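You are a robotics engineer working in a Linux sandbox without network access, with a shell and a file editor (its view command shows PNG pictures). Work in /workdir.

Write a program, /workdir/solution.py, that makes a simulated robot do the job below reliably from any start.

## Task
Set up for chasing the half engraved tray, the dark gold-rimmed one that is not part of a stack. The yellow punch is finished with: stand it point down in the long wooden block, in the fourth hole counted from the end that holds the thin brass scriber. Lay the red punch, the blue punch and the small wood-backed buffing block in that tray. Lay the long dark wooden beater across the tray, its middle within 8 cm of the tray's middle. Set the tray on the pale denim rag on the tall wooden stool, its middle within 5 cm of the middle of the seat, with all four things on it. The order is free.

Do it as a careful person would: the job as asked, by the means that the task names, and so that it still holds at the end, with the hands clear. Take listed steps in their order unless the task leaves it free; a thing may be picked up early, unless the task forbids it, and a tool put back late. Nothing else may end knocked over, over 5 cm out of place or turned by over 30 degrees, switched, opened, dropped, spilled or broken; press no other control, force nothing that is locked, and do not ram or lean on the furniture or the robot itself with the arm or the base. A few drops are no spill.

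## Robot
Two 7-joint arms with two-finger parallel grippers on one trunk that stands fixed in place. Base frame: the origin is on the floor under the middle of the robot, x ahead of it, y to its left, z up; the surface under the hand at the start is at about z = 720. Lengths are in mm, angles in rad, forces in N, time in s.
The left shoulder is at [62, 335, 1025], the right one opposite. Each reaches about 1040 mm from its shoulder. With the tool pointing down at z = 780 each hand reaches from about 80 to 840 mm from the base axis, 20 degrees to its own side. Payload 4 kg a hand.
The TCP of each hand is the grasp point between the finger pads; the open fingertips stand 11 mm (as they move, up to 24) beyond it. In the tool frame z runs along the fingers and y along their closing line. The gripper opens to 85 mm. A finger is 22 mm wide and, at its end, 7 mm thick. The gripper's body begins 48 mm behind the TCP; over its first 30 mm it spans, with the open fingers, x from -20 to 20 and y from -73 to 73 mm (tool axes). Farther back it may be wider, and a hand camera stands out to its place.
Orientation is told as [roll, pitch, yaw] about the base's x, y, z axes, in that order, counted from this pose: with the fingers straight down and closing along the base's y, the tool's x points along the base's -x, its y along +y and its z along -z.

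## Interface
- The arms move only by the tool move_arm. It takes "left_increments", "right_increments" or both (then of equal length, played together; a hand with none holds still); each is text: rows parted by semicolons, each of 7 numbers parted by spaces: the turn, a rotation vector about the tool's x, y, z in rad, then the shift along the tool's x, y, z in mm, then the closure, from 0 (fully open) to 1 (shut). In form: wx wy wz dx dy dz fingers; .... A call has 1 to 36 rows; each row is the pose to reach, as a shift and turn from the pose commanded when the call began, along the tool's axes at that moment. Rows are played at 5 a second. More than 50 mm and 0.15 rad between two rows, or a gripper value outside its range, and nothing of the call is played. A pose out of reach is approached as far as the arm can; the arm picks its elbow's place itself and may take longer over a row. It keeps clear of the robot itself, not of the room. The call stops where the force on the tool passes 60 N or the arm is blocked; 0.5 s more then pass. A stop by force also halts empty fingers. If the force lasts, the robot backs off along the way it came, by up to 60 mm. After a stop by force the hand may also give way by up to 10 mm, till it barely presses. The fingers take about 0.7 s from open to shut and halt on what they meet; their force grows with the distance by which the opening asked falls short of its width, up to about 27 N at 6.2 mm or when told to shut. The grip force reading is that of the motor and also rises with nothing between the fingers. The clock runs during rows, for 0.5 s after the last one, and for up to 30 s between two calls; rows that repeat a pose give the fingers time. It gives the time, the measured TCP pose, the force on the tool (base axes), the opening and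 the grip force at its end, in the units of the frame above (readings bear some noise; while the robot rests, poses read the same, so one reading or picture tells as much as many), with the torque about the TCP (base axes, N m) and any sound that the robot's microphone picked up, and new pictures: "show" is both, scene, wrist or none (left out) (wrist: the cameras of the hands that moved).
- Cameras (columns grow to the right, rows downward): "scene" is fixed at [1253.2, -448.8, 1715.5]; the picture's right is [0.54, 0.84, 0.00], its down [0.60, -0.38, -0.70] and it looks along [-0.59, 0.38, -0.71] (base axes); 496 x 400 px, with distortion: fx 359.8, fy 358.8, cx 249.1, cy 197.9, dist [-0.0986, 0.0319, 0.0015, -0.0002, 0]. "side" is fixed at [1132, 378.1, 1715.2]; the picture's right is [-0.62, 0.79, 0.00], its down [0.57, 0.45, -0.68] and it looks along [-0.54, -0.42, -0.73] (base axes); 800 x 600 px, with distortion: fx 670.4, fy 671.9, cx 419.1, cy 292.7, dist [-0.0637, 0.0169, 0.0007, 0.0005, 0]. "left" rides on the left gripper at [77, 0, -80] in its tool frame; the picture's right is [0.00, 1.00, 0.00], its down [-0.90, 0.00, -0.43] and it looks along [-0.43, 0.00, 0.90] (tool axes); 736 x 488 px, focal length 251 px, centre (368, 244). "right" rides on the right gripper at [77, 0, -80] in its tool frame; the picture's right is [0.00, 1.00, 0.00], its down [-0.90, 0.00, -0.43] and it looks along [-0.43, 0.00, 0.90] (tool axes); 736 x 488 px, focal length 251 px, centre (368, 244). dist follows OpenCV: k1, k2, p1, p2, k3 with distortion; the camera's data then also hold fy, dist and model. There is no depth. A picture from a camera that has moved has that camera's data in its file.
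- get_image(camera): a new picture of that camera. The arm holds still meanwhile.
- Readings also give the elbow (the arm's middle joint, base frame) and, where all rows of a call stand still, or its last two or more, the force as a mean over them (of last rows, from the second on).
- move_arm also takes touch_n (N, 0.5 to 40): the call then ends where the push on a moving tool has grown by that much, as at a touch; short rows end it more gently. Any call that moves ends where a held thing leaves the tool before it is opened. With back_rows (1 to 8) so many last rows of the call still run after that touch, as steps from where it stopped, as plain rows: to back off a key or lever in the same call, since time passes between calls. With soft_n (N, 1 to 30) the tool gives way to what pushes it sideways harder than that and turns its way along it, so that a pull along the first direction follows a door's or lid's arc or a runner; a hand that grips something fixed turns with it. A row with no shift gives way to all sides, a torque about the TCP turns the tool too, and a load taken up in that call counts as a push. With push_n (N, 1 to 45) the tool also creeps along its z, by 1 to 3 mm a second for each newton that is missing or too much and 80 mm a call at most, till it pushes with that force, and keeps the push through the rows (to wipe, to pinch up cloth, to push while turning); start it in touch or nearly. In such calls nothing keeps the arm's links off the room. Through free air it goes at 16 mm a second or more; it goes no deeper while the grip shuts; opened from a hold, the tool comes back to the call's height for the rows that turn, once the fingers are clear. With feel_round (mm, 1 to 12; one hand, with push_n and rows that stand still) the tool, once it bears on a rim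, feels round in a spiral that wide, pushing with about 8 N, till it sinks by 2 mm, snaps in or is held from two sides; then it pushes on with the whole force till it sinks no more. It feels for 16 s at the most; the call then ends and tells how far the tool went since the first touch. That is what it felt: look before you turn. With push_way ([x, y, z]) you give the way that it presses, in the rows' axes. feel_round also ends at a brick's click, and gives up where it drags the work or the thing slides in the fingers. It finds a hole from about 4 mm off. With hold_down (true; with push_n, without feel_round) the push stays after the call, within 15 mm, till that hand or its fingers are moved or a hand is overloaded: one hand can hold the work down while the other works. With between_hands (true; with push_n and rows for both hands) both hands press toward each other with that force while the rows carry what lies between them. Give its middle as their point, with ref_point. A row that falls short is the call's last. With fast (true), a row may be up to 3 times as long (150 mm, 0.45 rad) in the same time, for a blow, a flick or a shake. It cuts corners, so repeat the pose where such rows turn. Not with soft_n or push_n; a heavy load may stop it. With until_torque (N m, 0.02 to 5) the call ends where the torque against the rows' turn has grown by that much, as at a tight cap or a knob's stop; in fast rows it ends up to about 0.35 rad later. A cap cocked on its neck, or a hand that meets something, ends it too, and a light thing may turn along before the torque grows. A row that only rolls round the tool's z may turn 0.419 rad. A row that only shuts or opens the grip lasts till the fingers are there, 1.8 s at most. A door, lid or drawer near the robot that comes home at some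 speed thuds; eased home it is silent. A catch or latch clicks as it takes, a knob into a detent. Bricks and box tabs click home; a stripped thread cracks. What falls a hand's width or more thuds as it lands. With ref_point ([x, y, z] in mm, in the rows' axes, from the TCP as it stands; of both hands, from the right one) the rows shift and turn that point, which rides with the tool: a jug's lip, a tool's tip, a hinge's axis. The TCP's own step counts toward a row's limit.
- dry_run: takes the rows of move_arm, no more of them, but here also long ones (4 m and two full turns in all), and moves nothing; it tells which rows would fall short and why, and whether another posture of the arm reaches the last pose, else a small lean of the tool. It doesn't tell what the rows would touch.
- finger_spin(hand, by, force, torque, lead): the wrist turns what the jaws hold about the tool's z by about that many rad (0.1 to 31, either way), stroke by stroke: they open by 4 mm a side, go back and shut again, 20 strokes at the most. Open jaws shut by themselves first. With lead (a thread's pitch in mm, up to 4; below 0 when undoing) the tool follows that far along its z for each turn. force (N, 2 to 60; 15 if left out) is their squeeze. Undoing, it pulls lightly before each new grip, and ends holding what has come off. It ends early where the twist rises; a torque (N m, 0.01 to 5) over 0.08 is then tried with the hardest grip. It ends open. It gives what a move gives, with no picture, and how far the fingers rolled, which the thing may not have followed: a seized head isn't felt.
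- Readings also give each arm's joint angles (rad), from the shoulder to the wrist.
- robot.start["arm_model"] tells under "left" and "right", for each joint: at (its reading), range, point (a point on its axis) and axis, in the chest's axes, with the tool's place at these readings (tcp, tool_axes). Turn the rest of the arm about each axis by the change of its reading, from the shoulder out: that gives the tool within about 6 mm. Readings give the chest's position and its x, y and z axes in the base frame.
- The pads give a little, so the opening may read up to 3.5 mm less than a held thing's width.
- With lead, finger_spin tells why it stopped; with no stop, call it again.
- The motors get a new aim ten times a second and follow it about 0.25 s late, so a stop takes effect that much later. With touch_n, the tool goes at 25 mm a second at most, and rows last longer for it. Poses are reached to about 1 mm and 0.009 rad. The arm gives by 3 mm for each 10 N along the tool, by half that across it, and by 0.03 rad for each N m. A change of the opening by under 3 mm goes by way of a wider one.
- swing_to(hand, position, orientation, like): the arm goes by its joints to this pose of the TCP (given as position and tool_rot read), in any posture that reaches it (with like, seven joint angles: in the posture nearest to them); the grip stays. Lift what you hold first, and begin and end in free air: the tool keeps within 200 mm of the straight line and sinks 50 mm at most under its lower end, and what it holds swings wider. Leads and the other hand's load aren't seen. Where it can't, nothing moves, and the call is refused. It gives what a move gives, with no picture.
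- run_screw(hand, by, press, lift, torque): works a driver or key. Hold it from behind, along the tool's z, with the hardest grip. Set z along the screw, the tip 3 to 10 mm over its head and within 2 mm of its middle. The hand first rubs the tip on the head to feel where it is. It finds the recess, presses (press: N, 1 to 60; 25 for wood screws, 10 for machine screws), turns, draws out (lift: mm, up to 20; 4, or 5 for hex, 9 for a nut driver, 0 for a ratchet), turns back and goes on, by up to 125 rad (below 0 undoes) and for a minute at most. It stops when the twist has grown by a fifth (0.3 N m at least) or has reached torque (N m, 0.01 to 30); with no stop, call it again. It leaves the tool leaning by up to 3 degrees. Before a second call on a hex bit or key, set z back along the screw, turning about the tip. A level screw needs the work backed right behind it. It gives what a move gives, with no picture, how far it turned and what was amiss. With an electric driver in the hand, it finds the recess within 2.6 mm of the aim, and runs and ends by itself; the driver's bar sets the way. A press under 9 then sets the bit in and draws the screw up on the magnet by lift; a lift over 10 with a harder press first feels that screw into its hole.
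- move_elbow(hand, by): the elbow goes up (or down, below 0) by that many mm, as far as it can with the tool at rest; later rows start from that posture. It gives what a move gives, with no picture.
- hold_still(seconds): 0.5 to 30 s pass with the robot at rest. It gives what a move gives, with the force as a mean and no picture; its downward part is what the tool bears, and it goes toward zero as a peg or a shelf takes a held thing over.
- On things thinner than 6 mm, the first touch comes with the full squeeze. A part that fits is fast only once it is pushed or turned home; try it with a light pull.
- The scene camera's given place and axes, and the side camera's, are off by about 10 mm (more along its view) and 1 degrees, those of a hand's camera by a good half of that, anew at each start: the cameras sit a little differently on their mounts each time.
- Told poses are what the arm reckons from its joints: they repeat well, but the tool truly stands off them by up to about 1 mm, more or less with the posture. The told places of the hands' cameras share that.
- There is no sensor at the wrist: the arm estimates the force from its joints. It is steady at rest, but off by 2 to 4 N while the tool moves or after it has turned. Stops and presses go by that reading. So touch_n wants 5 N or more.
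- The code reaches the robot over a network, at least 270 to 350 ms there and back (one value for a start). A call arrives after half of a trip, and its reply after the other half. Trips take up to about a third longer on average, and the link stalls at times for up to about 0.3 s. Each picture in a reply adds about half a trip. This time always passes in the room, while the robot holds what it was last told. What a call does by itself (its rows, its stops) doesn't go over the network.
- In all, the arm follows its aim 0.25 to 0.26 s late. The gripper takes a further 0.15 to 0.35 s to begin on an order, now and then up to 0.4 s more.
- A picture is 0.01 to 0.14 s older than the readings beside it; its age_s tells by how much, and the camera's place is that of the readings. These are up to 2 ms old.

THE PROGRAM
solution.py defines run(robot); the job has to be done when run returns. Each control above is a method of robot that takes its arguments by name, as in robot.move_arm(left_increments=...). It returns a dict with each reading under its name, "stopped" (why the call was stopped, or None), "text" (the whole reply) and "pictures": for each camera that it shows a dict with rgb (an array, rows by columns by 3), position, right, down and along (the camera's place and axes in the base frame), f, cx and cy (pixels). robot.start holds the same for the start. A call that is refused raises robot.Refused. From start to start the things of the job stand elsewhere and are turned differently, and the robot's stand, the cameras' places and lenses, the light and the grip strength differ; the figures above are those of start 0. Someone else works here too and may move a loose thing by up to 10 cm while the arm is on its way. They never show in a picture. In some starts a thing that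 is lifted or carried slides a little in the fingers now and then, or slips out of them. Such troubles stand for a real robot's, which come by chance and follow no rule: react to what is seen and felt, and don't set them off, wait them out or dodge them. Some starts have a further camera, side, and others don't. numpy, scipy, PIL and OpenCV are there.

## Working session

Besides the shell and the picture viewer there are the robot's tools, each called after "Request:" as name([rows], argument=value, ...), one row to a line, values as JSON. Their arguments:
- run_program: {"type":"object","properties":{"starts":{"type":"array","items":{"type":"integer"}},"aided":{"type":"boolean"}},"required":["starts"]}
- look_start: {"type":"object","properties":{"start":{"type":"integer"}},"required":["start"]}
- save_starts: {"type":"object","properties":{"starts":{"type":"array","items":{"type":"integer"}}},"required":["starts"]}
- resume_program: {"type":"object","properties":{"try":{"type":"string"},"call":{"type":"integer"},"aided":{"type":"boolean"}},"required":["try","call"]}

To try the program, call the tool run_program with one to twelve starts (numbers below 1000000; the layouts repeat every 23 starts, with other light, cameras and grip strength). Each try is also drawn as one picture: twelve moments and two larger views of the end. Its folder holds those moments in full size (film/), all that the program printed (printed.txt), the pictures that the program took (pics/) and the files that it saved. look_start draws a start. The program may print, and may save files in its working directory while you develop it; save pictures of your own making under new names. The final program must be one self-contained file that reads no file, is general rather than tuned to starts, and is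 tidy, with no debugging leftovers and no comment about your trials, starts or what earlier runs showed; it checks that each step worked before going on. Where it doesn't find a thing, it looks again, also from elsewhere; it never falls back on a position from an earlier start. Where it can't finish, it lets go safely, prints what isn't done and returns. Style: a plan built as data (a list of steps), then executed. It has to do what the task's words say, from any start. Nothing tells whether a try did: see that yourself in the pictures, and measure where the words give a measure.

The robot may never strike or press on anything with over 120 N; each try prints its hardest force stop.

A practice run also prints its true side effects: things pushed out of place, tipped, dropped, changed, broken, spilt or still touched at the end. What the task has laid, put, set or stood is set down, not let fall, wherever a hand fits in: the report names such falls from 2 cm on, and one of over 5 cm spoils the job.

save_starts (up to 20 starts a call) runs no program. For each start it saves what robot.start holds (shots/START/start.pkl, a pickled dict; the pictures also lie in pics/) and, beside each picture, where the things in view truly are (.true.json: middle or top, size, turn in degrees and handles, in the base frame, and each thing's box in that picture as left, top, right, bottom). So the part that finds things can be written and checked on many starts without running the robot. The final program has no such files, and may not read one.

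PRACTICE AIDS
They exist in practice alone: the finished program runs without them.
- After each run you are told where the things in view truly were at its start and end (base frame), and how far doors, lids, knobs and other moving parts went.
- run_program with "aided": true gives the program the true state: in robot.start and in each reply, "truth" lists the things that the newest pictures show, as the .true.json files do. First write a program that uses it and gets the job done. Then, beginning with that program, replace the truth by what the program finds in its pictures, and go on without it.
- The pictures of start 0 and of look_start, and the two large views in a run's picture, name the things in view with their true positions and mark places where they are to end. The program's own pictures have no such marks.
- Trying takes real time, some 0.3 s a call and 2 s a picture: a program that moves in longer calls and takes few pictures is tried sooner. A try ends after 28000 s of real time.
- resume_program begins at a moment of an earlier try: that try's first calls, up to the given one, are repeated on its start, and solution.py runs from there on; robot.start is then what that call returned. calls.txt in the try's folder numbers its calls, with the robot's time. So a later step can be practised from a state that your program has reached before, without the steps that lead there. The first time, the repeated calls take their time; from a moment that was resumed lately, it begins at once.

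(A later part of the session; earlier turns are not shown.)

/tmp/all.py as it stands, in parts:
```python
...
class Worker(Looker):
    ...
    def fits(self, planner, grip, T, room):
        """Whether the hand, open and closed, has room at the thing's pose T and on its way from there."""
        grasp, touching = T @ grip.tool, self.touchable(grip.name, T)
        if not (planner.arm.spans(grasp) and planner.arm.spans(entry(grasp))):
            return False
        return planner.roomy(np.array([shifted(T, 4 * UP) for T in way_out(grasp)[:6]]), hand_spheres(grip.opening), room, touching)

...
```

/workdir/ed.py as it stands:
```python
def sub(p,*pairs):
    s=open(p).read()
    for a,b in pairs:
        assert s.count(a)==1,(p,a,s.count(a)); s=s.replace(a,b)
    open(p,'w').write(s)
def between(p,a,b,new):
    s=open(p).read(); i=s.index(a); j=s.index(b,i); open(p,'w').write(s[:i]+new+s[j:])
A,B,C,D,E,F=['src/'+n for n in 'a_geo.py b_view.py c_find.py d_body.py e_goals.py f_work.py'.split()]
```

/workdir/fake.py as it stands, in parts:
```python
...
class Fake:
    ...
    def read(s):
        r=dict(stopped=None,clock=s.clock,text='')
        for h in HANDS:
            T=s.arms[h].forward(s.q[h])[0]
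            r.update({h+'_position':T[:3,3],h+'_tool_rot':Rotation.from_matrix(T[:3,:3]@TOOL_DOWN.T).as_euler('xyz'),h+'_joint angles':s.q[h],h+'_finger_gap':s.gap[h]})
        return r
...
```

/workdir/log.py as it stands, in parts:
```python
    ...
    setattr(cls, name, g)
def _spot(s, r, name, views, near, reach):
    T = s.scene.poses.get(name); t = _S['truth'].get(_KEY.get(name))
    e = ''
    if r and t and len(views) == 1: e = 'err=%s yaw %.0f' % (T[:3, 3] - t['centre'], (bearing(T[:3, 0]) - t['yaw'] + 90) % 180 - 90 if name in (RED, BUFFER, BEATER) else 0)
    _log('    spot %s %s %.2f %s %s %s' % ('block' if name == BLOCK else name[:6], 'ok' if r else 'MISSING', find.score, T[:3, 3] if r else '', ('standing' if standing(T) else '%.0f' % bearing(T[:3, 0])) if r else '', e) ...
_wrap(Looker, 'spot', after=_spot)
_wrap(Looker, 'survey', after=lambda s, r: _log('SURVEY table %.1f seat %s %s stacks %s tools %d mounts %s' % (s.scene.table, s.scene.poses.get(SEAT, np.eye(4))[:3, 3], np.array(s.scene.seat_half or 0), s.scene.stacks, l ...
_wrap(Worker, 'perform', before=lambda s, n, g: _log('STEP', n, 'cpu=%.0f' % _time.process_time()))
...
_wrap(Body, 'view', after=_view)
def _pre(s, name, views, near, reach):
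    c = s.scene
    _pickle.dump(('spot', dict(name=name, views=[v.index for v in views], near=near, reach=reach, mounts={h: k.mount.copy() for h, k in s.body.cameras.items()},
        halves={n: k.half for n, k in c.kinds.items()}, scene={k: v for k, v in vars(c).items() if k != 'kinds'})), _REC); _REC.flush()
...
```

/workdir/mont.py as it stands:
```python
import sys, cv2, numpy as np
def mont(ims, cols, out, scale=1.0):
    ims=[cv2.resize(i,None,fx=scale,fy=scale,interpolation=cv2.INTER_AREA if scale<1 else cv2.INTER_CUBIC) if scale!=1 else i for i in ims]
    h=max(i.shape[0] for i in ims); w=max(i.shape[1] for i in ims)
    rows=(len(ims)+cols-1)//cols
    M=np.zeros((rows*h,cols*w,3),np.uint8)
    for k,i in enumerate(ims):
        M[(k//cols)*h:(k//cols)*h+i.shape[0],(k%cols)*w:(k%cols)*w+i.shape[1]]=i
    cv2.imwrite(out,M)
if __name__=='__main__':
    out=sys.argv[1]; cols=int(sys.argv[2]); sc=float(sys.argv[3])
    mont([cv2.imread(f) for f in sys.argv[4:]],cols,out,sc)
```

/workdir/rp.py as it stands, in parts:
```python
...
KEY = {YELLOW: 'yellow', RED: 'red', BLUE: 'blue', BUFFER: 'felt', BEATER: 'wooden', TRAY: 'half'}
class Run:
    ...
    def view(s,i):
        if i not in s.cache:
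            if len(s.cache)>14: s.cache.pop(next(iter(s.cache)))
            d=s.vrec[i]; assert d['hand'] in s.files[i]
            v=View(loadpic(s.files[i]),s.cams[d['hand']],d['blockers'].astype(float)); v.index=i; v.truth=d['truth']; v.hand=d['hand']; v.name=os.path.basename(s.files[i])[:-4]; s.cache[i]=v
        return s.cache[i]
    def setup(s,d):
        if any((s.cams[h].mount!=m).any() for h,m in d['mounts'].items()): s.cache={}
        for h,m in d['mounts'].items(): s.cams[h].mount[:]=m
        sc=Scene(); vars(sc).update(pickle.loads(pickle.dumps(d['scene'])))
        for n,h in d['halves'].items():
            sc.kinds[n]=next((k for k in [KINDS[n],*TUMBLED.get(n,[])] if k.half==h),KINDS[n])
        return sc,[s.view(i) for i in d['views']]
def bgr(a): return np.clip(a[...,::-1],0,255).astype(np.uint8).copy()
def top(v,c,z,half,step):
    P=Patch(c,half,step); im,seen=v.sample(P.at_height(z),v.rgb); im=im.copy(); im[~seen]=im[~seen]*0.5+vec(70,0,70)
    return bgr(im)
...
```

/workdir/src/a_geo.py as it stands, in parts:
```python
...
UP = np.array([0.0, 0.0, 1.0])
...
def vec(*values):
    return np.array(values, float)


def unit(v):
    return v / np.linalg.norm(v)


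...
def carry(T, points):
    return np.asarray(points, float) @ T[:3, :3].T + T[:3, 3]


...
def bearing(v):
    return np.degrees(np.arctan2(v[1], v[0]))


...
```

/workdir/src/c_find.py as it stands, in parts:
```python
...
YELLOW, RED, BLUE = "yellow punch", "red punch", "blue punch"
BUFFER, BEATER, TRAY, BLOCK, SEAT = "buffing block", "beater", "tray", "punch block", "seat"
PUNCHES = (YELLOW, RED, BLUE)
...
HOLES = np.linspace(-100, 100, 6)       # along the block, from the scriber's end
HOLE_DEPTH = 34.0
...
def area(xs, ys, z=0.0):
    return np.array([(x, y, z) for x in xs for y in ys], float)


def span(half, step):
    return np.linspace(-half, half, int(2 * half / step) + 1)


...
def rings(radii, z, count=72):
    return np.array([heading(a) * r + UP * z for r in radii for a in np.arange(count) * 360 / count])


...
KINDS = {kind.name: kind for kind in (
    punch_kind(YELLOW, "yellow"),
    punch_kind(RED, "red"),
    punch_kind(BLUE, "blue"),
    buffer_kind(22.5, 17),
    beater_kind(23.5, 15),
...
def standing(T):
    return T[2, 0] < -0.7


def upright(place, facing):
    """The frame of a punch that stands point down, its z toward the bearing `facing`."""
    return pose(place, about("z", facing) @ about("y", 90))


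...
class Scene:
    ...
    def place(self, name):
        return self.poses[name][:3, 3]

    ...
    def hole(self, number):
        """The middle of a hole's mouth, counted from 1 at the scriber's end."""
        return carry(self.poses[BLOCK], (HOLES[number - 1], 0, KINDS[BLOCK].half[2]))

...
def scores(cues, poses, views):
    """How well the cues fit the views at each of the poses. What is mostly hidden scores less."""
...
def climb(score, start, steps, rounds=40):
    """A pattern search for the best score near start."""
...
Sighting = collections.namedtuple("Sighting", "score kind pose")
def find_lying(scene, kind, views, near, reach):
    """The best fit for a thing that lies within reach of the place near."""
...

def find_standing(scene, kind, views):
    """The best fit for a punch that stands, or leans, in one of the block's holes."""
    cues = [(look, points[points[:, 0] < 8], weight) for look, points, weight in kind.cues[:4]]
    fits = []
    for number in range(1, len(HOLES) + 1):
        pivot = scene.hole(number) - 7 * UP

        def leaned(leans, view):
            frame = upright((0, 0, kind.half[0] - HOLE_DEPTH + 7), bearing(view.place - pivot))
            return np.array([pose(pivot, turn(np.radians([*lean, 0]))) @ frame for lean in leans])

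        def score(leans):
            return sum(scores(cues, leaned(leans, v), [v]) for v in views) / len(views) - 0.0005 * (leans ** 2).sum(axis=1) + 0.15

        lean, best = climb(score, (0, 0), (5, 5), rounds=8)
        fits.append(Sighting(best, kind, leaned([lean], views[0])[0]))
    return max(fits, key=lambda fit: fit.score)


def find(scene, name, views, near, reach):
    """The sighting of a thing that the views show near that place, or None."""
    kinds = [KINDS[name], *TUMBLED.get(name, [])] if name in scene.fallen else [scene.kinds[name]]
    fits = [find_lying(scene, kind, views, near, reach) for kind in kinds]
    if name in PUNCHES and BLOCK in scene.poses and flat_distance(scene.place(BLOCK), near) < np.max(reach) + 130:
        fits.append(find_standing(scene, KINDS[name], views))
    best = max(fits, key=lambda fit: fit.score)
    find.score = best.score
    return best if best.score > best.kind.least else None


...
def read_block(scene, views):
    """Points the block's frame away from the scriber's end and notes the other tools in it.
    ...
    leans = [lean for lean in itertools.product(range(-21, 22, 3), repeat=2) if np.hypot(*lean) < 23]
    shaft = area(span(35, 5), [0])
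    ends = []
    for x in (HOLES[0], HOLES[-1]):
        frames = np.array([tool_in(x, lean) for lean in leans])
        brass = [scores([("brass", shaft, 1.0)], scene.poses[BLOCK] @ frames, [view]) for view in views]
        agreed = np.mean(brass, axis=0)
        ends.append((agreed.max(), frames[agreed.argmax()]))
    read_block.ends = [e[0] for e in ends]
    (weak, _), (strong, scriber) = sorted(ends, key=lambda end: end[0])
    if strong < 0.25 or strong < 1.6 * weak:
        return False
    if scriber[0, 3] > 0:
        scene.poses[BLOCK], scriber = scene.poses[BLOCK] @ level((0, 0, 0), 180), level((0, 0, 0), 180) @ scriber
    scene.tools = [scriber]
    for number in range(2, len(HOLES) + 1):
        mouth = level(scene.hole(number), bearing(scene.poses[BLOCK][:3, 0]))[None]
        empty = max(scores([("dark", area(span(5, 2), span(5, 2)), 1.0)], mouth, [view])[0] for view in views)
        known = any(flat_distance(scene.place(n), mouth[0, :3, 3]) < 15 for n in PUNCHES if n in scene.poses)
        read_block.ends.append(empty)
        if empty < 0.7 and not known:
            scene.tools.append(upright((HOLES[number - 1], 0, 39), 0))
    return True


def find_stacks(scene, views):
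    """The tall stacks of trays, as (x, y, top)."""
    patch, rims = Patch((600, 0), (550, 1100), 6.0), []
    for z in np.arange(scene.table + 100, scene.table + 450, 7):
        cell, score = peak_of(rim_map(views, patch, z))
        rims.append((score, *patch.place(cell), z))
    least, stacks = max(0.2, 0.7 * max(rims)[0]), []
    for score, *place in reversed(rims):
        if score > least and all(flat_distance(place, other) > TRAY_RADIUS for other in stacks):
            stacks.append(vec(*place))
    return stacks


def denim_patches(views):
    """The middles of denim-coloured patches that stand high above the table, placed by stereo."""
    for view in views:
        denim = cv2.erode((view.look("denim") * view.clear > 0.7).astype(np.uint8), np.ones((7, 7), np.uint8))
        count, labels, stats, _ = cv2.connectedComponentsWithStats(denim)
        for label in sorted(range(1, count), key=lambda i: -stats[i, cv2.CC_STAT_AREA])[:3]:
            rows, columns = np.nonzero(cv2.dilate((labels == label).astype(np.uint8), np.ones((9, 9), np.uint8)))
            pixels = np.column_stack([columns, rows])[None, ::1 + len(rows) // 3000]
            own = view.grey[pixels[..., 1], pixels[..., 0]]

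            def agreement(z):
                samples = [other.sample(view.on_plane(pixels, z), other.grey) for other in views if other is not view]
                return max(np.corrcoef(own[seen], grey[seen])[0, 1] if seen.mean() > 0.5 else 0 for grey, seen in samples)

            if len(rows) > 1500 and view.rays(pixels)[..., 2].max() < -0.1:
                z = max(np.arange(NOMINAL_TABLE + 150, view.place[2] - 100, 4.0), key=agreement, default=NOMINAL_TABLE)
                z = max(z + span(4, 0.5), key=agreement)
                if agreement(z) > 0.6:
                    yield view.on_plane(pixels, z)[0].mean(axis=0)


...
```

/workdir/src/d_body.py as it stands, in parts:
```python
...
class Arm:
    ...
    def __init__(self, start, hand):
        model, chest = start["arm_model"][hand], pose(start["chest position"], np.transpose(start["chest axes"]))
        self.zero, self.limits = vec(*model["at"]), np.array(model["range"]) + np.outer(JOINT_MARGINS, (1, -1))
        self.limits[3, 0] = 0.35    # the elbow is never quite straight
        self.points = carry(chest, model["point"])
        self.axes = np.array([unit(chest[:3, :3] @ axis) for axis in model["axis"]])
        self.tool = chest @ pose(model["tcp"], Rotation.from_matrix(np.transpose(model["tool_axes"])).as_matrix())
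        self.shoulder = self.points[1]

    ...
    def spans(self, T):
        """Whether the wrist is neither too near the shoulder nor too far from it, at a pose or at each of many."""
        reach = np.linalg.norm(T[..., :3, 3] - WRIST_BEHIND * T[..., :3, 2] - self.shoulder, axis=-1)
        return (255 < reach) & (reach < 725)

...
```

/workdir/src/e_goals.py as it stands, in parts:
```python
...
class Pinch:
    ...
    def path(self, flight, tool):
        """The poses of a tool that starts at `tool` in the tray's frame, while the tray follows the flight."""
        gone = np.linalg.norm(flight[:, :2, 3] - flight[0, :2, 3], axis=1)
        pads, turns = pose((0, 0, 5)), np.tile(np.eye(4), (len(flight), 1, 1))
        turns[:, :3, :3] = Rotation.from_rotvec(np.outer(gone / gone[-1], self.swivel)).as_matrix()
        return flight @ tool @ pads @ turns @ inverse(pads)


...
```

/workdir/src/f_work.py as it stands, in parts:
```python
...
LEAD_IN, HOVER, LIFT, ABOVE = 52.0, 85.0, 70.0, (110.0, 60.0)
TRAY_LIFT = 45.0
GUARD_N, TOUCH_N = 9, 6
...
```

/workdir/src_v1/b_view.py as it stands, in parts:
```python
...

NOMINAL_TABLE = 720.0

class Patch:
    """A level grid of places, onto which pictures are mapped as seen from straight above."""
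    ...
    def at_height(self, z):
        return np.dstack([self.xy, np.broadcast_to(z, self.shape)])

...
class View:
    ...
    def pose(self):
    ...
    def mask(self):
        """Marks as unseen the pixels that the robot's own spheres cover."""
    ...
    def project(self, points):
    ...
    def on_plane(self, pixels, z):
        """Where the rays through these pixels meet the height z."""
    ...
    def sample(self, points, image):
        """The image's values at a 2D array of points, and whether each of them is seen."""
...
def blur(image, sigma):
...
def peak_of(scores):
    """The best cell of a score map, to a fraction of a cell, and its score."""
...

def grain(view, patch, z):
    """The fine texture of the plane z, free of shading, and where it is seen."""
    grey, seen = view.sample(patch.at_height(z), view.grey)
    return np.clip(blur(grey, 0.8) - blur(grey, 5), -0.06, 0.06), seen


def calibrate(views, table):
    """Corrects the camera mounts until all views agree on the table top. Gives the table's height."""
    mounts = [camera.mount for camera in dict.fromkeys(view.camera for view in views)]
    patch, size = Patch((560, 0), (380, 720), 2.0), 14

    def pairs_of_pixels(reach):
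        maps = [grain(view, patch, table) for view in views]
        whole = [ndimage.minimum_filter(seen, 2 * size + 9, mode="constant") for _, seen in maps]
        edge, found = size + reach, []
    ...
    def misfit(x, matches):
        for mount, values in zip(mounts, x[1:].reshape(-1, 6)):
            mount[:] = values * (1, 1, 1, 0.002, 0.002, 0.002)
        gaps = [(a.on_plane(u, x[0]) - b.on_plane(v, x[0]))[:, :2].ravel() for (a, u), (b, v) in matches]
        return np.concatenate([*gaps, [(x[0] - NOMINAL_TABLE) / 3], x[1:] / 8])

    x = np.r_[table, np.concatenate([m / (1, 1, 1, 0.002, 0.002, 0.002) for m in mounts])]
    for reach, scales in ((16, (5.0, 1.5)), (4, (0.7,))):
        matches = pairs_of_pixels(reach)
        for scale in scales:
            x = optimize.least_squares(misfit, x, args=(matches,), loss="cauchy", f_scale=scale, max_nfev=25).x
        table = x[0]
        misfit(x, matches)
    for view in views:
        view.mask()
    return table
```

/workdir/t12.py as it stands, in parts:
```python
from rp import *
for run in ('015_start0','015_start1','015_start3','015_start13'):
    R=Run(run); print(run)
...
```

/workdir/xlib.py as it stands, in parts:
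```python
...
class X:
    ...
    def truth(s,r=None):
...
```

```bash
cd /workdir; cat > t14.py <<'EOF'
from rp import *
src=open('src/b_view.py').read()
def variant(w):
    g=dict(globals()); exec(src[src.index('def calibrate'):].replace('[(x[0] - NOMINAL_TABLE) / 3]',f'np.full({w[0]},(x[0] - NOMINAL_TABLE) * {w[1]})'),g); return g['calibrate']
for run in ('015_start0','015_start1','015_start3','015_start13'):
    R=Run(run); print(run)
    n=max(d['views'][0] for d in R.spots if d['name']==BLOCK and len(d['views'])==1 and d['views'][0]<10)+1
    for w in ((1,1/3),(3000,0.5)):
        R.cache={}
        for c in R.cams.values(): c.mount[:]=0
        vs=[R.view(i) for i in range(n)]; cal=variant(w); t=cal(vs[:6],720.); t=cal(vs,t)
        mounts={h:c.mount.copy() for h,c in R.cams.items()}; errs=collections.defaultdict(list)
        for d in R.spots:
            if d['name'] not in (RED,YELLOW,BUFFER,BEATER,TRAY,BLOCK) or len(d['views'])>1: continue
            d=dict(d,mounts=mounts); sc,v=R.setup(d); dz=t-sc.table; sc.table=t
            for k in sc.poses:
                if k!=SEAT: sc.poses[k][2,3]+=dz
            tr=v[0].truth.get(KEY.get(d['name'],'punch'))
            if d['name']==BLOCK:
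                s=find(sc,BLOCK,v,d['near'],d['reach'])
                if s: errs['blk'+v[0].hand[0]].append(s.pose[:2,3]-(R.vrec[0]['truth']['half']['centre'][:2]+vec(0,300)))
                continue
            if not tr or tr['centre'][2]>765: continue
            s=find(sc,d['name'],v,d['near'],d['reach'])
            if s and s.score>0.6: errs['x'+v[0].hand[0]].append((s.pose[:3,3]-tr['centre'])[:2])
        print('  ',w[0],'table %.1f'%t,*[m*(1,1,1,1e3,1e3,1e3) for m in mounts.values()])
        print('     ',*['%s n=%d med %s mad %.1f'%(k,len(e),np.median(e,axis=0),np.median(np.linalg.norm(e,axis=1))) for k,e in errs.items()])
EOF
time python t14.py
```

```text
015_start0
   1 table 719.3 [ 5.1  5.4 -0.9  2.7 -4.  -9.2] [-2.4 -1.3 -2.8  2.  -2.1 -2.4]
      blkl n=6 med [ 2.5 -1.5] mad 3.0 xl n=27 med [-0.5  0.7] mad 1.6 xr n=4 med [-0.1 -0.8] mad 2.5 blkr n=1 med [ 2.3 -1. ] mad 2.5
   3000 table 720.0 [ 5.2  5.4 -1.4  2.7 -4.1 -9.4] [-2.7 -1.5 -3.4  1.7 -1.8 -2.5]
      blkl n=6 med [ 2.3 -1.4] mad 2.7 xl n=27 med [-0.5  0.7] mad 1.5 xr n=4 med [-0.6 -1.1] mad 2.7 blkr n=1 med [ 2.3 -1. ] mad 2.5
015_start1
   1 table 722.8 [-4.2 -1.   2.3  1.3 -2.4  0.2] [ -2.3  -3.4  -6.4 -12.1   8.3   1.4]
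      blkl n=6 med [-1.4 -0. ] mad 1.6 xl n=56 med [-1.9 -0.1] mad 2.5 xr n=5 med [-1.8  4.8] mad 5.3 blkr n=1 med [-0.1  2.2] mad 2.2
   3000 table 720.1 [-4.9 -1.3  4.6  1.1 -1.9  1.2] [ -1.9  -3.4  -4.1 -11.4   7.6   2.4]
      blkl n=6 med [-0.9  0.1] mad 1.0 xl n=57 med [-1.6 -0.1] mad 2.1 xr n=5 med [-1.2  8.1] mad 8.2 blkr n=1 med [-0.1  2.2] mad 2.2
015_start3
   1 table 721.5 [  8.5   6.1   3.1  -5.1 -10.1  -3.8] [-7.9  1.8 13.6  3.1 -1.1  0.3]
      blkl n=3 med [-2.5 -1.2] mad 2.9 xl n=28 med [-2.9 -0.3] mad 3.1 xr n=7 med [-1.7  0.2] mad 1.9 blkr n=1 med [-0.6  1.4] mad 1.5
   3000 table 720.1 [  8.3   6.2   4.2  -5.  -10.   -3.4] [-7.6  2.  14.7  3.6 -1.6  0.6]
      blkl n=3 med [-2.5 -0.9] mad 2.6 xl n=28 med [-2.7 -0.4] mad 3.1 xr n=7 med [-1.9  0.1] mad 2.1 blkr n=1 med [3.  1.4] mad 3.3
015_start13
   1 table 720.9 [ -0.    5.5 -15.2   2.1  -5.1   3.6] [-0.1 -0.7 10.   2.7 -2.6 -7.1]
      blkl n=3 med [-1.  -0.9] mad 1.3 xl n=21 med [-1.4 -0.9] mad 2.2 xr n=14 med [-3.   5.9] mad 6.7 blkr n=1 med [-0.1 -1.3] mad 1.3
   3000 table 720.1 [ -0.3   5.5 -14.5   2.1  -4.9   3.9] [ 0.1 -0.6 10.7  3.  -2.9 -6.9]
      blkl n=3 med [-1.  -0.9] mad 1.3 xl n=22 med [-1.1 -0.8] mad 1.9 xr n=14 med [-3.   6.7] mad 7.5 blkr n=1 med [ 0.1 -1.7] mad 1.7
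real	2m33.132s
user	2m36.833s
sys	0m3.216s
```

```bash
cd /workdir; cat runs/*/printed.txt | sort | uniq -c | sort -rn | cut -c1-150 | head -30; grep -n "table" src/*.py | cut -c1-170
```

```text
     41 Setback: the left hand finds no free way back.
     15 Setback: an arm could not follow the tray from the posture that it is in.
      9 Setback: the tray is not where it was seen before.
      6 Setback: the yellow punch is not where it was seen before.
      6     >> ["left joints allow a turn about the tool's z of: [0.0, -6.283]"]
      5 Setback: the red punch did not come to rest where it should.
      4 Setback: the fingers did not get the beater.
      4 Done.
      3 Not done: the tray was not seen to stand on the middle of the seat.
      3 Not done: the beater was not seen to lie across the tray.
      3     >> ["stopped in row 5 (right hand): the force on the tool changed by as much as was asked; the commanded pose now lies on the row's line, 
      2 Setback: the yellow punch is no longer in the left hand.
      2 Setback: the red punch is no longer in the left hand.
      2 Setback: the beater is no longer in the fingers.
      2 Setback: no hand can bring the blue punch to its place.
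      2 Not done: the buffing block was not seen to lie in the tray.
      2     >> ['stops so far: 1']
      2     >> ["stopped in row 26 (left hand): the force on the tool changed by as much as was asked; the commanded pose now lies on the row's line, 
      1 up         t=310.9 l p=[470.2  34.5 835.5] dp=[-2.46  1.63 -1.51] F=[-0.9, 1.0, -7.0] T=[0.63, 0.04, -0.08] gap=15.2 gf=20.0 stop=None
      1 up         t=308.9 l p=[470.9  34.6 805.7] dp=[-1.76  1.73 -1.31] F=[-1.9, -0.1, -7.8] T=[0.54, -0.19, 0.25] gap=12.3 gf=20.2 stop=None
      1 up         t=306.8 l p=[470.7  34.5 776.5] dp=[-1.96  1.63 -0.51] F=[-1.6, 0.8, -5.9] T=[0.66, -0.11, 0.29] gap=7.7 gf=19.7 stop=None
      1 up         t=286.0 l p=[469.2  37.9 838.9] dp=[-1.83  1.42 -1.16] F=[-1.6, 0.0, -5.9] T=[0.56, -0.03, 0.02] gap=16.7 gf=19.4 stop=None
      1 up         t=283.9 l p=[469.6  37.5 809.4] dp=[-1.43  1.02 -0.66] F=[-1.2, 1.1, -4.3] T=[0.81, 0.05, -0.02] gap=12.3 gf=20.2 stop=None
      1 up         t=281.1 l p=[468.7  38.2 778.3] dp=[-2.33  1.72 -1.76] F=[-2.2, 0.9, -5.1] T=[0.74, -0.14, 0.04] gap=7.7 gf=19.7 stop=None
      1 up         t=260.1 l p=[467.5  42.1 841.6] dp=[-1.9  2.  -1.5] F=[-1.7, 0.1, -5.7] T=[0.51, -0.15, 0.13] gap=14.7 gf=19.6 stop=None
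      1 up         t=258.0 l p=[467.9  41.7 811.8] dp=[-1.5  1.6 -1.3] F=[-2.1, 0.1, -6.3] T=[0.73, -0.08, 0.19] gap=11.2 gf=19.9 stop=None
      1 up         t=256.0 l p=[467.3  41.4 781.7] dp=[-2.1  1.3 -1.4] F=[-2.0, 0.3, -6.7] T=[0.56, -0.24, 0.05] gap=7.3 gf=19.8 stop=None
      1 t=38 gap=22.1 gf=0.0 [0.8, 0.2, 0.7] [0.01, 0.22, -0.18] [('half', [880.0, 218.0, 1096.0], 0)] [-0.94  0.66 -1.22  1.47  0.26  0.56  2.02] [-0
      1 t=38 gap=22.0 gf=0.1 [1.5, 0.5, 0.2] [0.18, 0.15, -0.32] [('half', [931.0, 119.0, 1096.0], 0)] [-0.52  0.59 -0.87  1.36  0.14  0.5   1.95] [-0
      1 t=37 gap=22.0 gf=0.0 [-0.7, -0.7, -0.8] [0.04, -0.12, 0.07] [('half', [880.0, 169.0, 1096.0], 0)] [-0.82  0.58 -1.11  1.51  0.2   0.48  1.98] 
src/b_view.py:28:# all three counted from the table's colour.
src/b_view.py:47:    table_colour: np.ndarray = None
src/b_view.py:61:        if camera.table_colour is None:
src/b_view.py:63:            camera.table_colour = np.median(colours[seen], axis=0)
src/b_view.py:99:            r, g, b = np.moveaxis(np.log(blur(self.rgb, 0.7) / self.camera.table_colour), 2, 0)
src/b_view.py:131:def calibrate(views, table):
src/b_view.py:132:    """Corrects the camera mounts until all views agree on the table top. Gives the table's height."""
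src/b_view.py:137:        maps = [grain(view, patch, table) for view in views]
src/b_view.py:149:                        places.append([[*patch.place((i, j)), table], [*patch.place(cell - reach + (i, j)), table]])
src/b_view.py:161:    x = np.r_[table, np.concatenate([m / (1, 1, 1, 0.002, 0.002, 0.002) for m in mounts])]
src/b_view.py:166:        table = x[0]
src/b_view.py:170:    return table
src/c_find.py:152:        self.table = NOMINAL_TABLE
src/c_find.py:162:        self.bare = None            # a place on the table that is free of anything but the tray
src/c_find.py:182:        height = np.full(xy.shape[:-1], self.table)
src/c_find.py:212:        found = {"table": lambda points: points[..., 2] - self.table}
src/c_find.py:290:        supports = {scene.table, scene.place(SEAT)[2] if SEAT in scene.poses else scene.table}
src/c_find.py:403:    for z in np.arange(scene.table + 100, scene.table + 450, 7):
src/c_find.py:414:    """The middles of denim-coloured patches that stand high above the table, placed by stereo."""
src/d_body.py:169:CLUTTER = 65.0      # the height of odds and ends on the table that the scene does not list
src/d_body.py:248:            if near.min() < min(10 + CLUTTER * (name == "table"), near[0] - 5):
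src/d_body.py:258:            if (near < np.minimum(ends - 2, room + CLUTTER * (name == "table"))).any():
src/e_goals.py:171:    """A free place on the table, between the arms, from which a thing can be taken anew."""
src/f_work.py:188:        """Calibrates the hand cameras on the table top and finds the furniture and the things."""
src/f_work.py:192:        scene.table = calibrate(views, scene.table)
src/f_work.py:201:        scene.table = calibrate(views, scene.table)
src/f_work.py:218:        return [name for name in ("table", TRAY, BLOCK, SEAT) if name != kind.name and name in obstacles and bears(obstacles[name])]
src/f_work.py:409:                    self.lower(hand, pose((*body.tool(hand)[:2, 3], scene.table), body.tool(hand)[:3, :3]), 0)
src/f_work.py:470:            ways = ((pinch, way) for pinch, way in ways if laden.arm.spans(way).all() and laden.room(way, hand_spheres(22), ["table", SEAT]) > 5)
```

```bash
cd /workdir; cp -r src src_v2; python - <<'EOF'
from ed import *
import re
for p in (B,C,D,E,F):
    s=open(p).read(); s=s.replace('NOMINAL_TABLE','TABLE'); open(p,'w').write(s)
sub(B,('TABLE = 720.0','TABLE = 720.0   # the height of its top'))
between(B,'def grain(view, patch, z):','    for view in views:\n        view.mask()','''def grain(view, patch):
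    """The fine texture of the table top, free of shading, and where it is seen."""
    grey, seen = view.sample(patch.at_height(TABLE), view.grey)
    return np.clip(blur(grey, 0.8) - blur(grey, 5), -0.06, 0.06), seen


def shared_pixels(views, reach):
    """For each two views, the pixels in which they show the same places of the table top."""
    patch, size = Patch((560, 0), (380, 720), 2.0), 14
    maps, edge = [grain(view, patch) for view in views], size + reach
    whole = [ndimage.minimum_filter(seen, 2 * size + 9, mode="constant") for _, seen in maps]
    cells = list(itertools.product(*(range(edge, n - edge, 16) for n in patch.shape)))
    for a, b in itertools.combinations(range(len(views)), 2):
        places = []
        for i, j in cells:
            if whole[a][i, j] and whole[b][i, j]:
                piece = maps[a][0][i - size:i + size + 1, j - size:j + size + 1]
                around = maps[b][0][i - edge:i + edge + 1, j - edge:j + edge + 1]
                cell, score = peak_of(cv2.matchTemplate(around, piece, cv2.TM_CCOEFF_NORMED))
                if score > 0.7 and np.abs(cell - reach).max() < reach - 0.5:
                    places.append([[*patch.place((i, j)), TABLE], [*patch.place(cell - reach + (i, j)), TABLE]])
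        if places:
            yield [(views[v], views[v].project(np.array(places)[:, k])) for k, v in enumerate((a, b))]


def calibrate(views):
    """Corrects the camera mounts until all views agree on the table top."""
    mounts = [camera.mount for camera in dict.fromkeys(view.camera for view in views)]
    units = vec(1, 1, 1, 0.002, 0.002, 0.002)

    def misfit(x, matches):
        for mount, values in zip(mounts, x.reshape(-1, 6)):
            mount[:] = values * units
        gaps = [(a.on_plane(u, TABLE) - b.on_plane(v, TABLE))[:, :2].ravel() for (a, u), (b, v) in matches]
        return np.concatenate([*gaps, x / 8])

    x = np.concatenate([mount / units for mount in mounts])
    for reach, scales in ((16, (5.0, 1.5)), (4, (0.7,))):
        matches = list(shared_pixels(views, reach))
        for scale in scales:
            x = optimize.least_squares(misfit, x, args=(matches,), loss="cauchy", f_scale=scale, max_nfev=25).x
        misfit(x, matches)
''')
sub(B,('        view.mask()\n    return table\n','        view.mask()\n'))
sub(C,('        self.table = TABLE\n',''),('np.full(xy.shape[:-1], self.table)','np.full(xy.shape[:-1], TABLE)'),('points[..., 2] - self.table','points[..., 2] - TABLE'),
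 ('{scene.table, scene.place(SEAT)[2] if SEAT in scene.poses else scene.table}','{TABLE, scene.place(SEAT)[2] if SEAT in scene.poses else TABLE}'),
 ('def find_stacks(scene, views):','def find_stacks(views):'),('np.arange(scene.table + 100, scene.table + 450, 7)','np.arange(TABLE + 100, TABLE + 450, 7)'),
 ('    read_block.ends = [e[0] for e in ends]\n',''),('        read_block.ends.append(empty)\n',''),('    find.score = best.score\n',''))
between(C,'def find_standing(scene, kind, views):','def find(scene, name','''def find_standing(scene, kind, view):
    """The best fit for a punch that stands, or leans, in one of the block's holes."""
    cues = [(look, points[points[:, 0] < 8], weight) for look, points, weight in kind.cues[:4]]

    def fit(pivot):
        frame = upright((0, 0, kind.half[0] - HOLE_DEPTH + 7), bearing(view.place - pivot))

        def leaned(tried):
            poses = np.tile(pose(pivot), (len(tried), 1, 1))
            poses[:, :3, :3] = Rotation.from_rotvec(tried[:, :2] @ np.eye(2, 3), degrees=True).as_matrix()
            poses[:, :2, 3] += tried[:, 2:]
            return poses @ frame

        def score(tried):
            return scores(cues, leaned(tried), [view]) + 0.15 - tried ** 2 @ (0.0002, 0.0002, 0.006, 0.006)

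        found, best = climb(score, np.zeros(4), (5, 5, 1.5, 1.5), rounds=9)
        return Sighting(best, kind, leaned(found[None])[0])

    return max((fit(scene.hole(number + 1) - 7 * UP) for number in range(len(HOLES))), key=lambda sighting: sighting.score)


''')
sub(C,('        fits.append(find_standing(scene, KINDS[name], views))\n','        fits += [find_standing(scene, KINDS[name], view) for view in views]\n'))
sub(D,('self.limits[3, 0] = 0.35 ','self.limits[3, 0] = 0.2 '),('(reach < 725)','(reach < 721)'))
sub(F,('scene.table = calibrate(views, scene.table)\n        scene.stacks, further = find_stacks(scene, views)','calibrate(views)\n        scene.stacks, further = find_stacks(views)'),
 ('scene.table = calibrate(views, scene.table)','calibrate(views)'),('[:2, 3], scene.table)','[:2, 3], TABLE)'),('TRAY_LIFT = 45.0','TRAY_LIFT, TRAY_LOOKOUT = 32.0, 100.0'))
EOF
python - <<'EOF'
import re
s=open('/workdir/log.py').read()
s=s.replace("'SURVEY table %.1f seat","'SURVEY seat").replace("(s.scene.table, s.scene.poses","(s.scene.poses")
s=s.replace("def _spot(s, r, name, views, near, reach):","""_find = find
def find(scene, name, *a):
    r = _find(scene, name, *a); find.score = r.score if r else 0; return r
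def _spot(s, r, name, views, near, reach, *a, **k):""").replace("def _pre(s, name, views, near, reach):","def _pre(s, name, views, near, reach, *a, **k):")
open('/workdir/log.py','w').write(s)
s=open('/workdir/rp.py').read()
s=s.replace("        for n,h in d['halves']","        dz=720-vars(sc).pop('table',720)\n        for k in sc.poses:\n            if k!=SEAT: sc.poses[k][2,3]+=dz\n        for n,h in d['halves']")
open('/workdir/rp.py','w').write(s)
EOF
cat > t13.py <<'EOF'
from rp import *
for run in ('015_start0','015_start1','015_start3','015_start13'):
    R=Run(run); print(run); fs=[]
    for d in R.spots:
        n=d['name']
        if n not in PUNCHES: continue
        sc,vs=R.setup(d); k=KINDS[n]; t=vs[0].truth.get(KEY[n])
        if BLOCK not in sc.poses or not t: continue
        t0=time.time(); b=max((find_standing(sc,k,v) for v in vs),key=lambda s:s.score); v=vs[0]; t0=time.time()-t0
        if t['centre'][2]<765 or t['centre'][2]>800: fs.append('%s %.2f'%(n[0],b.score)); continue
        a=find_lying(sc,k,vs,d['near'],d['reach'])
        print('  ',n[:4],v.name,len(vs),'lying %.2f standing %.2f'%(a.score,b.score),b.pose[:3,3]-t['centre'],'elev %.0f'%np.degrees(np.arcsin(unit(v.place-t['centre'])[2])),'tilt',t.get('tilt'),'%.0f'%np.degrees(np.arccos(-b.pose[2,0])),'%.2fs'%t0)
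    print('  false:',sorted(fs,key=lambda s:-float(s[2:]))[:6])
EOF
python t13.py
```

```text
015_start0
   blue 000_left 4 lying 0.30 standing 0.72 [-0.5 -1.4 -0.1] elev 63 tilt 0 5 0.62s
   blue 015_left 1 lying 0.19 standing 0.70 [-0.8 -0.9 -0.1] elev 77 tilt 0 4 0.16s
   blue 015_left 1 lying 0.19 standing 0.70 [-0.3 -1.2 -0.1] elev 77 tilt 0 4 0.16s
   blue 019_left 1 lying 0.44 standing 0.84 [-1.3  2.  -0.1] elev 62 tilt 0 5 0.15s
   yell 097_left 1 lying 0.34 standing 0.64 [-0.  -1.2  1.8] elev 89 tilt 16 8 0.17s
   yell 131_left 1 lying 0.48 standing 0.46 [-1.4  1.1  1.4] elev 39 tilt 16 14 0.15s
   yell 133_left 1 lying 0.51 standing 0.82 [1.9 1.  1.4] elev 56 tilt 16 14 0.18s
   yell 135_left 1 lying 0.47 standing 0.47 [-0.   1.4  1.5] elev 40 tilt 16 13 0.18s
   yell 151_left 1 lying 0.34 standing 0.53 [1.1 1.3 1.5] elev 56 tilt 16 13 0.18s
  false: ['y 0.44', 'y 0.44', 'r 0.16', 'r 0.16', 'y 0.15', 'r 0.15']
015_start1
   blue 000_left 4 lying 0.28 standing 0.64 [-2.  -1.9 -0. ] elev 58 tilt 0 2 0.63s
   blue 015_left 1 lying 0.24 standing 0.74 [-2.  -0.6 -0.1] elev 77 tilt 0 5 0.16s
   blue 015_left 1 lying 0.21 standing 0.74 [-1.5 -1.4 -0.1] elev 77 tilt 0 4 0.15s
   blue 018_left 1 lying 0.31 standing 0.75 [-3.3  1.9 -0.2] elev 65 tilt 0 7 0.17s
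   yell 073_left 1 lying 0.20 standing 0.69 [-3.4 -4.8 -0.1] elev 89 tilt 6 7 0.18s
   yell 085_left 1 lying 0.30 standing 0.44 [-2.6 -0.6 -0.1] elev 51 tilt 6 6 0.17s
   yell 106_left 1 lying 0.21 standing 0.36 [-1.  -0.3 -0.2] elev 64 tilt 6 8 0.19s
   yell 123_left 1 lying 0.18 standing 0.63 [-3.8 -4.7 -0.1] elev 90 tilt 6 6 0.17s
   yell 123_left 1 lying 0.18 standing 0.63 [-3.8 -4.7 -0.1] elev 90 tilt 6 6 0.16s
  false: ['y 0.45', 'y 0.44', 'r 0.16', 'y 0.15', 'r 0.15', 'r 0.15']
015_start3
   blue 000_left 4 lying 0.34 standing 0.78 [-3.2 -3.  -0. ] elev 61 tilt 0 3 0.60s
   blue 015_left 1 lying 0.24 standing 0.76 [-3.3 -2.8 -0.1] elev 75 tilt 0 5 0.15s
   blue 015_left 1 lying 0.24 standing 0.76 [-3.2 -2.7 -0.1] elev 75 tilt 0 5 0.15s
   blue 018_left 1 lying 0.46 standing 0.86 [-3.9 -0.4 -0.1] elev 61 tilt 0 5 0.15s
   yell 108_left 1 lying 0.32 standing 0.61 [-7.7  0.3  1.8] elev 88 tilt 18 9 0.17s
   yell 129_left 1 lying 0.50 standing 0.69 [-3.8 -1.1  1.6] elev 57 tilt 18 11 0.15s
  false: ['y 0.39', 'y 0.38', 'y 0.22', 'r 0.19', 'r 0.16', 'y 0.16']
015_start13
   blue 000_left 4 lying 0.29 standing 0.69 [-1.5 -2.1 -0. ] elev 62 tilt 0 2 0.61s
   blue 015_left 1 lying 0.19 standing 0.68 [-1.5 -2.7 -0.1] elev 77 tilt 0 5 0.14s
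   blue 015_left 1 lying 0.19 standing 0.68 [-1.3 -2.7 -0.1] elev 77 tilt 0 5 0.14s
   blue 018_left 1 lying 0.44 standing 0.84 [-3.2 -0.  -0. ] elev 62 tilt 0 4 0.13s
   yell 069_left 1 lying 0.24 standing 0.65 [ 2.8 -3.7  0.8] elev 89 tilt 8 8 0.18s
  false: ['y 0.37', 'y 0.37', 'r 0.16', 'y 0.15', 'r 0.15', 'r 0.15']
```

```bash
cd /workdir; cat > t15.py <<'EOF'
from rp import *
ims=[]
for run,names in (('015_start0',('131_left','151_left','097_left')),('015_start1',('085_left','106_left','073_left'))):
    R=Run(run)
    for d in R.spots:
        if d['name']!=YELLOW or len(d['views'])>1 or os.path.basename(R.files[d['views'][0]])[:-4] not in names: continue
        sc,vs=R.setup(d); k=KINDS[YELLOW]; v=vs[0]; b=find_standing(sc,k,v)
        cues=[(look, points[points[:, 0] < 8], weight) for look, points, weight in k.cues[:4]]
        print(v.name,['%.2f'%(scores([(l,p,1)],b.pose[None],[v])[0]) for l,p,w in cues])
        c=v.project(b.pose[:3,3]); M=np.array([[4,0,160-4*c[0]],[0,4,160-4*c[1]]]); im=cv2.warpAffine(bgr(v.rgb),M,(320,320))
        for (l,p,w),col in zip(cues,((0,255,0),(0,0,255),(255,0,255),(255,255,0))):
            for u in v.project(carry(b.pose,p)): cv2.circle(im,tuple((4*(u-c)+160).astype(int).tolist()),1,col,-1)
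        ims.append(im)
mont(ims,3,'v/a.png')
EOF
python t15.py
```

```text
097_left ['0.86', '0.25', '0.43', '0.05']
131_left ['0.43', '0.05', '0.04', '0.03']
151_left ['0.56', '0.20', '0.04', '0.01']
073_left ['0.68', '0.03', '0.18', '0.08']
085_left ['0.37', '0.08', '0.03', '0.02']
106_left ['0.29', '0.05', '0.05', '0.02']
```

View /workdir/v/a.png

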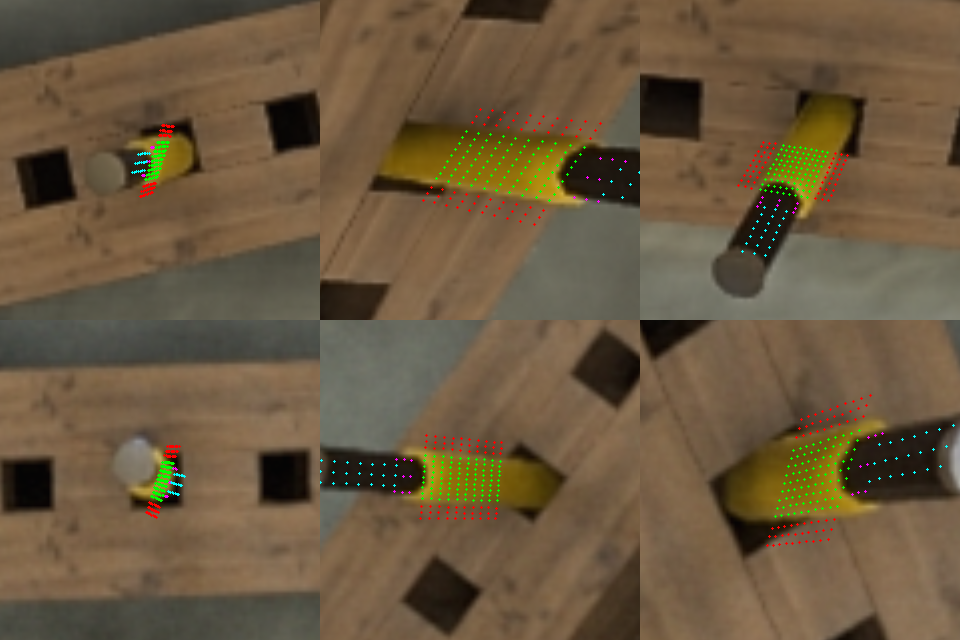

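```bash
cd /workdir; cat > t16.py <<'EOF'
from rp import *
np.set_printoptions(precision=2)
def ch(v):
    r, g, b = np.moveaxis(np.log(blur(v.rgb, 0.7) / v.camera.table_colour), 2, 0); return np.dstack([r-g,g-b,(r+g+b)/3]).astype(np.float32)
def st(v,P):
    c,seen=v.sample(P[None],ch(v)); c=c[seen]
    return '' if len(c)<5 else '%s'%np.percentile(c,(15,50,85),axis=0).T.ravel()
for run in ('015_start0','015_start1','015_start3','015_start13'):
    R=Run(run); print(run); seen=set()
    for d in R.spots:
        if len(d['views'])>1 or (d['name'],d['views'][0]) in seen: continue
        seen.add((d['name'],d['views'][0]))
        if d['name']==YELLOW:
            sc,vs=R.setup(d); k=KINDS[YELLOW]; v=vs[0]; s=find(sc,YELLOW,vs,d['near'],d['reach']) 
            t=v.truth.get('yellow')
            if t and t['centre'][2]>765: s=find_standing(sc,k,v)
            if s: print('  ',v.name,'stand' if standing(s.pose) else 'lying',st(v,carry(s.pose,area(span(10,2)-4,span(3,1)))))
        if d['name']==BLUE and d['scene']['tools']:
            sc,vs=R.setup(d); v=vs[0]; s=st(v,carry(sc.poses[BLOCK]@sc.tools[0],area(span(35,3),[0])))
            if s and len(seen)<14: print('  ',v.name,'brass',s)
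        if d['name']==TRAY and len(seen)<14:
            sc,vs=R.setup(d); v=vs[0]; print('  ',v.name,'gold ',st(v,carry(sc.poses[TRAY],rings([157.5],19))))
EOF
python t16.py
```

```text
015_start0
   015_left lying [ 0.15  0.16  0.17  1.39  1.57  1.71 -0.33 -0.19 -0.09]
   019_left brass [ 0.12  0.25  0.32  0.22  0.72  0.85 -1.16 -0.9  -0.25]
   030_left gold  [ 0.02  0.2   0.22  0.22  0.57  0.76 -0.63 -0.52  0.01]
   030_left lying [ 0.15  0.16  0.17  0.91  1.1   1.29 -0.08  0.06  0.14]
   040_left lying [ 0.15  0.15  0.16  1.48  1.53  1.7  -0.09 -0.03  0.01]
   043_left lying [ 0.15  0.16  0.17  0.98  1.16  1.39 -0.08  0.06  0.15]
   043_left brass [ 0.26  0.29  0.33  0.71  0.82  0.99 -1.04 -0.76 -0.5 ]
   097_left stand [ 0.18  0.19  0.21  1.13  1.29  1.55 -0.54 -0.38 -0.28]
   131_left stand [ 0.21  0.24  0.25  1.93  2.1   2.2  -0.91 -0.8  -0.6 ]
   133_left stand [ 0.16  0.18  0.2   1.56  2.01  2.16 -0.67 -0.58 -0.4 ]
   135_left stand [ 0.2   0.24  0.25  1.61  2.08  2.21 -0.96 -0.82 -0.54]
   151_left stand [ 0.16  0.18  0.19  1.35  2.08  2.21 -0.83 -0.78 -0.59]
015_start1
   015_left lying [ 0.18  0.19  0.19  1.3   1.38  1.49 -0.27 -0.12 -0.04]
   018_left brass [ 0.12  0.27  0.31  0.11  0.36  0.85 -1.48 -1.02 -0.31]
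   029_left gold  [ 0.13  0.24  0.27  0.29  0.53  0.77 -0.91 -0.76 -0.61]
   029_left lying [ 0.18  0.18  0.2   0.91  1.09  1.27 -0.23 -0.03  0.03]
   039_left lying [ 0.19  0.19  0.2   1.49  1.56  1.71 -0.32 -0.25 -0.22]
   042_left lying [ 0.17  0.18  0.19  0.94  1.02  1.08 -0.12 -0.08 -0.  ]
   042_left brass [ 0.25  0.3   0.34  0.69  0.8   0.95 -1.13 -0.88 -0.54]
   073_left stand [ 0.19  0.21  0.21  0.82  0.87  0.9  -0.45 -0.36 -0.28]
   085_left stand [ 0.25  0.28  0.28  1.92  2.14  2.38 -1.04 -0.97 -0.74]
   106_left stand [ 0.24  0.28  0.29  1.65  1.9   2.16 -1.06 -0.94 -0.77]
   123_left stand [ 0.22  0.22  0.23  0.78  0.82  0.87 -0.38 -0.3  -0.26]
015_start3
   015_left lying [ 0.15  0.16  0.17  1.4   1.53  1.67 -0.33 -0.17 -0.08]
   018_left brass [ 0.16  0.26  0.36  0.36  0.79  0.89 -1.19 -0.98 -0.55]
   029_left gold  [ 0.05  0.19  0.21  0.36  0.57  0.72 -0.6  -0.47 -0.18]
   029_left lying [ 0.15  0.16  0.18  0.87  1.08  1.3  -0.04  0.13  0.23]
   039_left lying [ 0.16  0.17  0.18  1.38  1.5   1.69 -0.12 -0.06  0.  ]
   042_left lying [ 0.16  0.17  0.18  0.96  1.17  1.43 -0.19 -0.06  0.07]
   042_left brass [ 0.25  0.28  0.32  0.68  0.74  0.98 -1.03 -0.67 -0.47]
   053_left lying [ 0.15  0.16  0.17  1.33  1.42  1.58 -0.18 -0.03  0.01]
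   056_left lying [ 0.15  0.15  0.16  0.91  1.09  1.26 -0.11 -0.01  0.08]
   068_left lying [ 0.16  0.17  0.18  1.09  1.31  1.54 -0.21 -0.03  0.05]
   070_left lying [ 0.16  0.17  0.17  1.06  1.18  1.31 -0.17 -0.03  0.01]
   108_left stand [ 0.2   0.21  0.22  1.    1.36  1.55 -0.54 -0.47 -0.39]
   129_left stand [ 0.21  0.22  0.24  1.87  2.02  2.2  -0.83 -0.75 -0.66]
015_start13
   015_left lying [ 0.17  0.17  0.18  1.48  1.52  1.6  -0.28 -0.14 -0.08]
   018_left brass [ 0.15  0.28  0.33  0.15  0.62  0.85 -1.19 -0.94 -0.39]
   029_left gold  [ 0.07  0.2   0.23  0.24  0.58  0.72 -0.83 -0.67 -0.26]
   029_left lying [ 0.17  0.18  0.19  1.07  1.27  1.48 -0.2  -0.09 -0.01]
   039_left lying [ 0.16  0.17  0.17  1.62  1.68  1.78 -0.17 -0.14 -0.1 ]
   042_left lying [ 0.16  0.17  0.17  0.98  1.13  1.27 -0.04  0.05  0.11]
   042_left brass [ 0.28  0.33  0.34  0.7   0.81  0.95 -0.99 -0.77 -0.56]
   069_left stand [ 0.18  0.2   0.22  0.76  0.9   1.04 -0.46 -0.37 -0.23]
```

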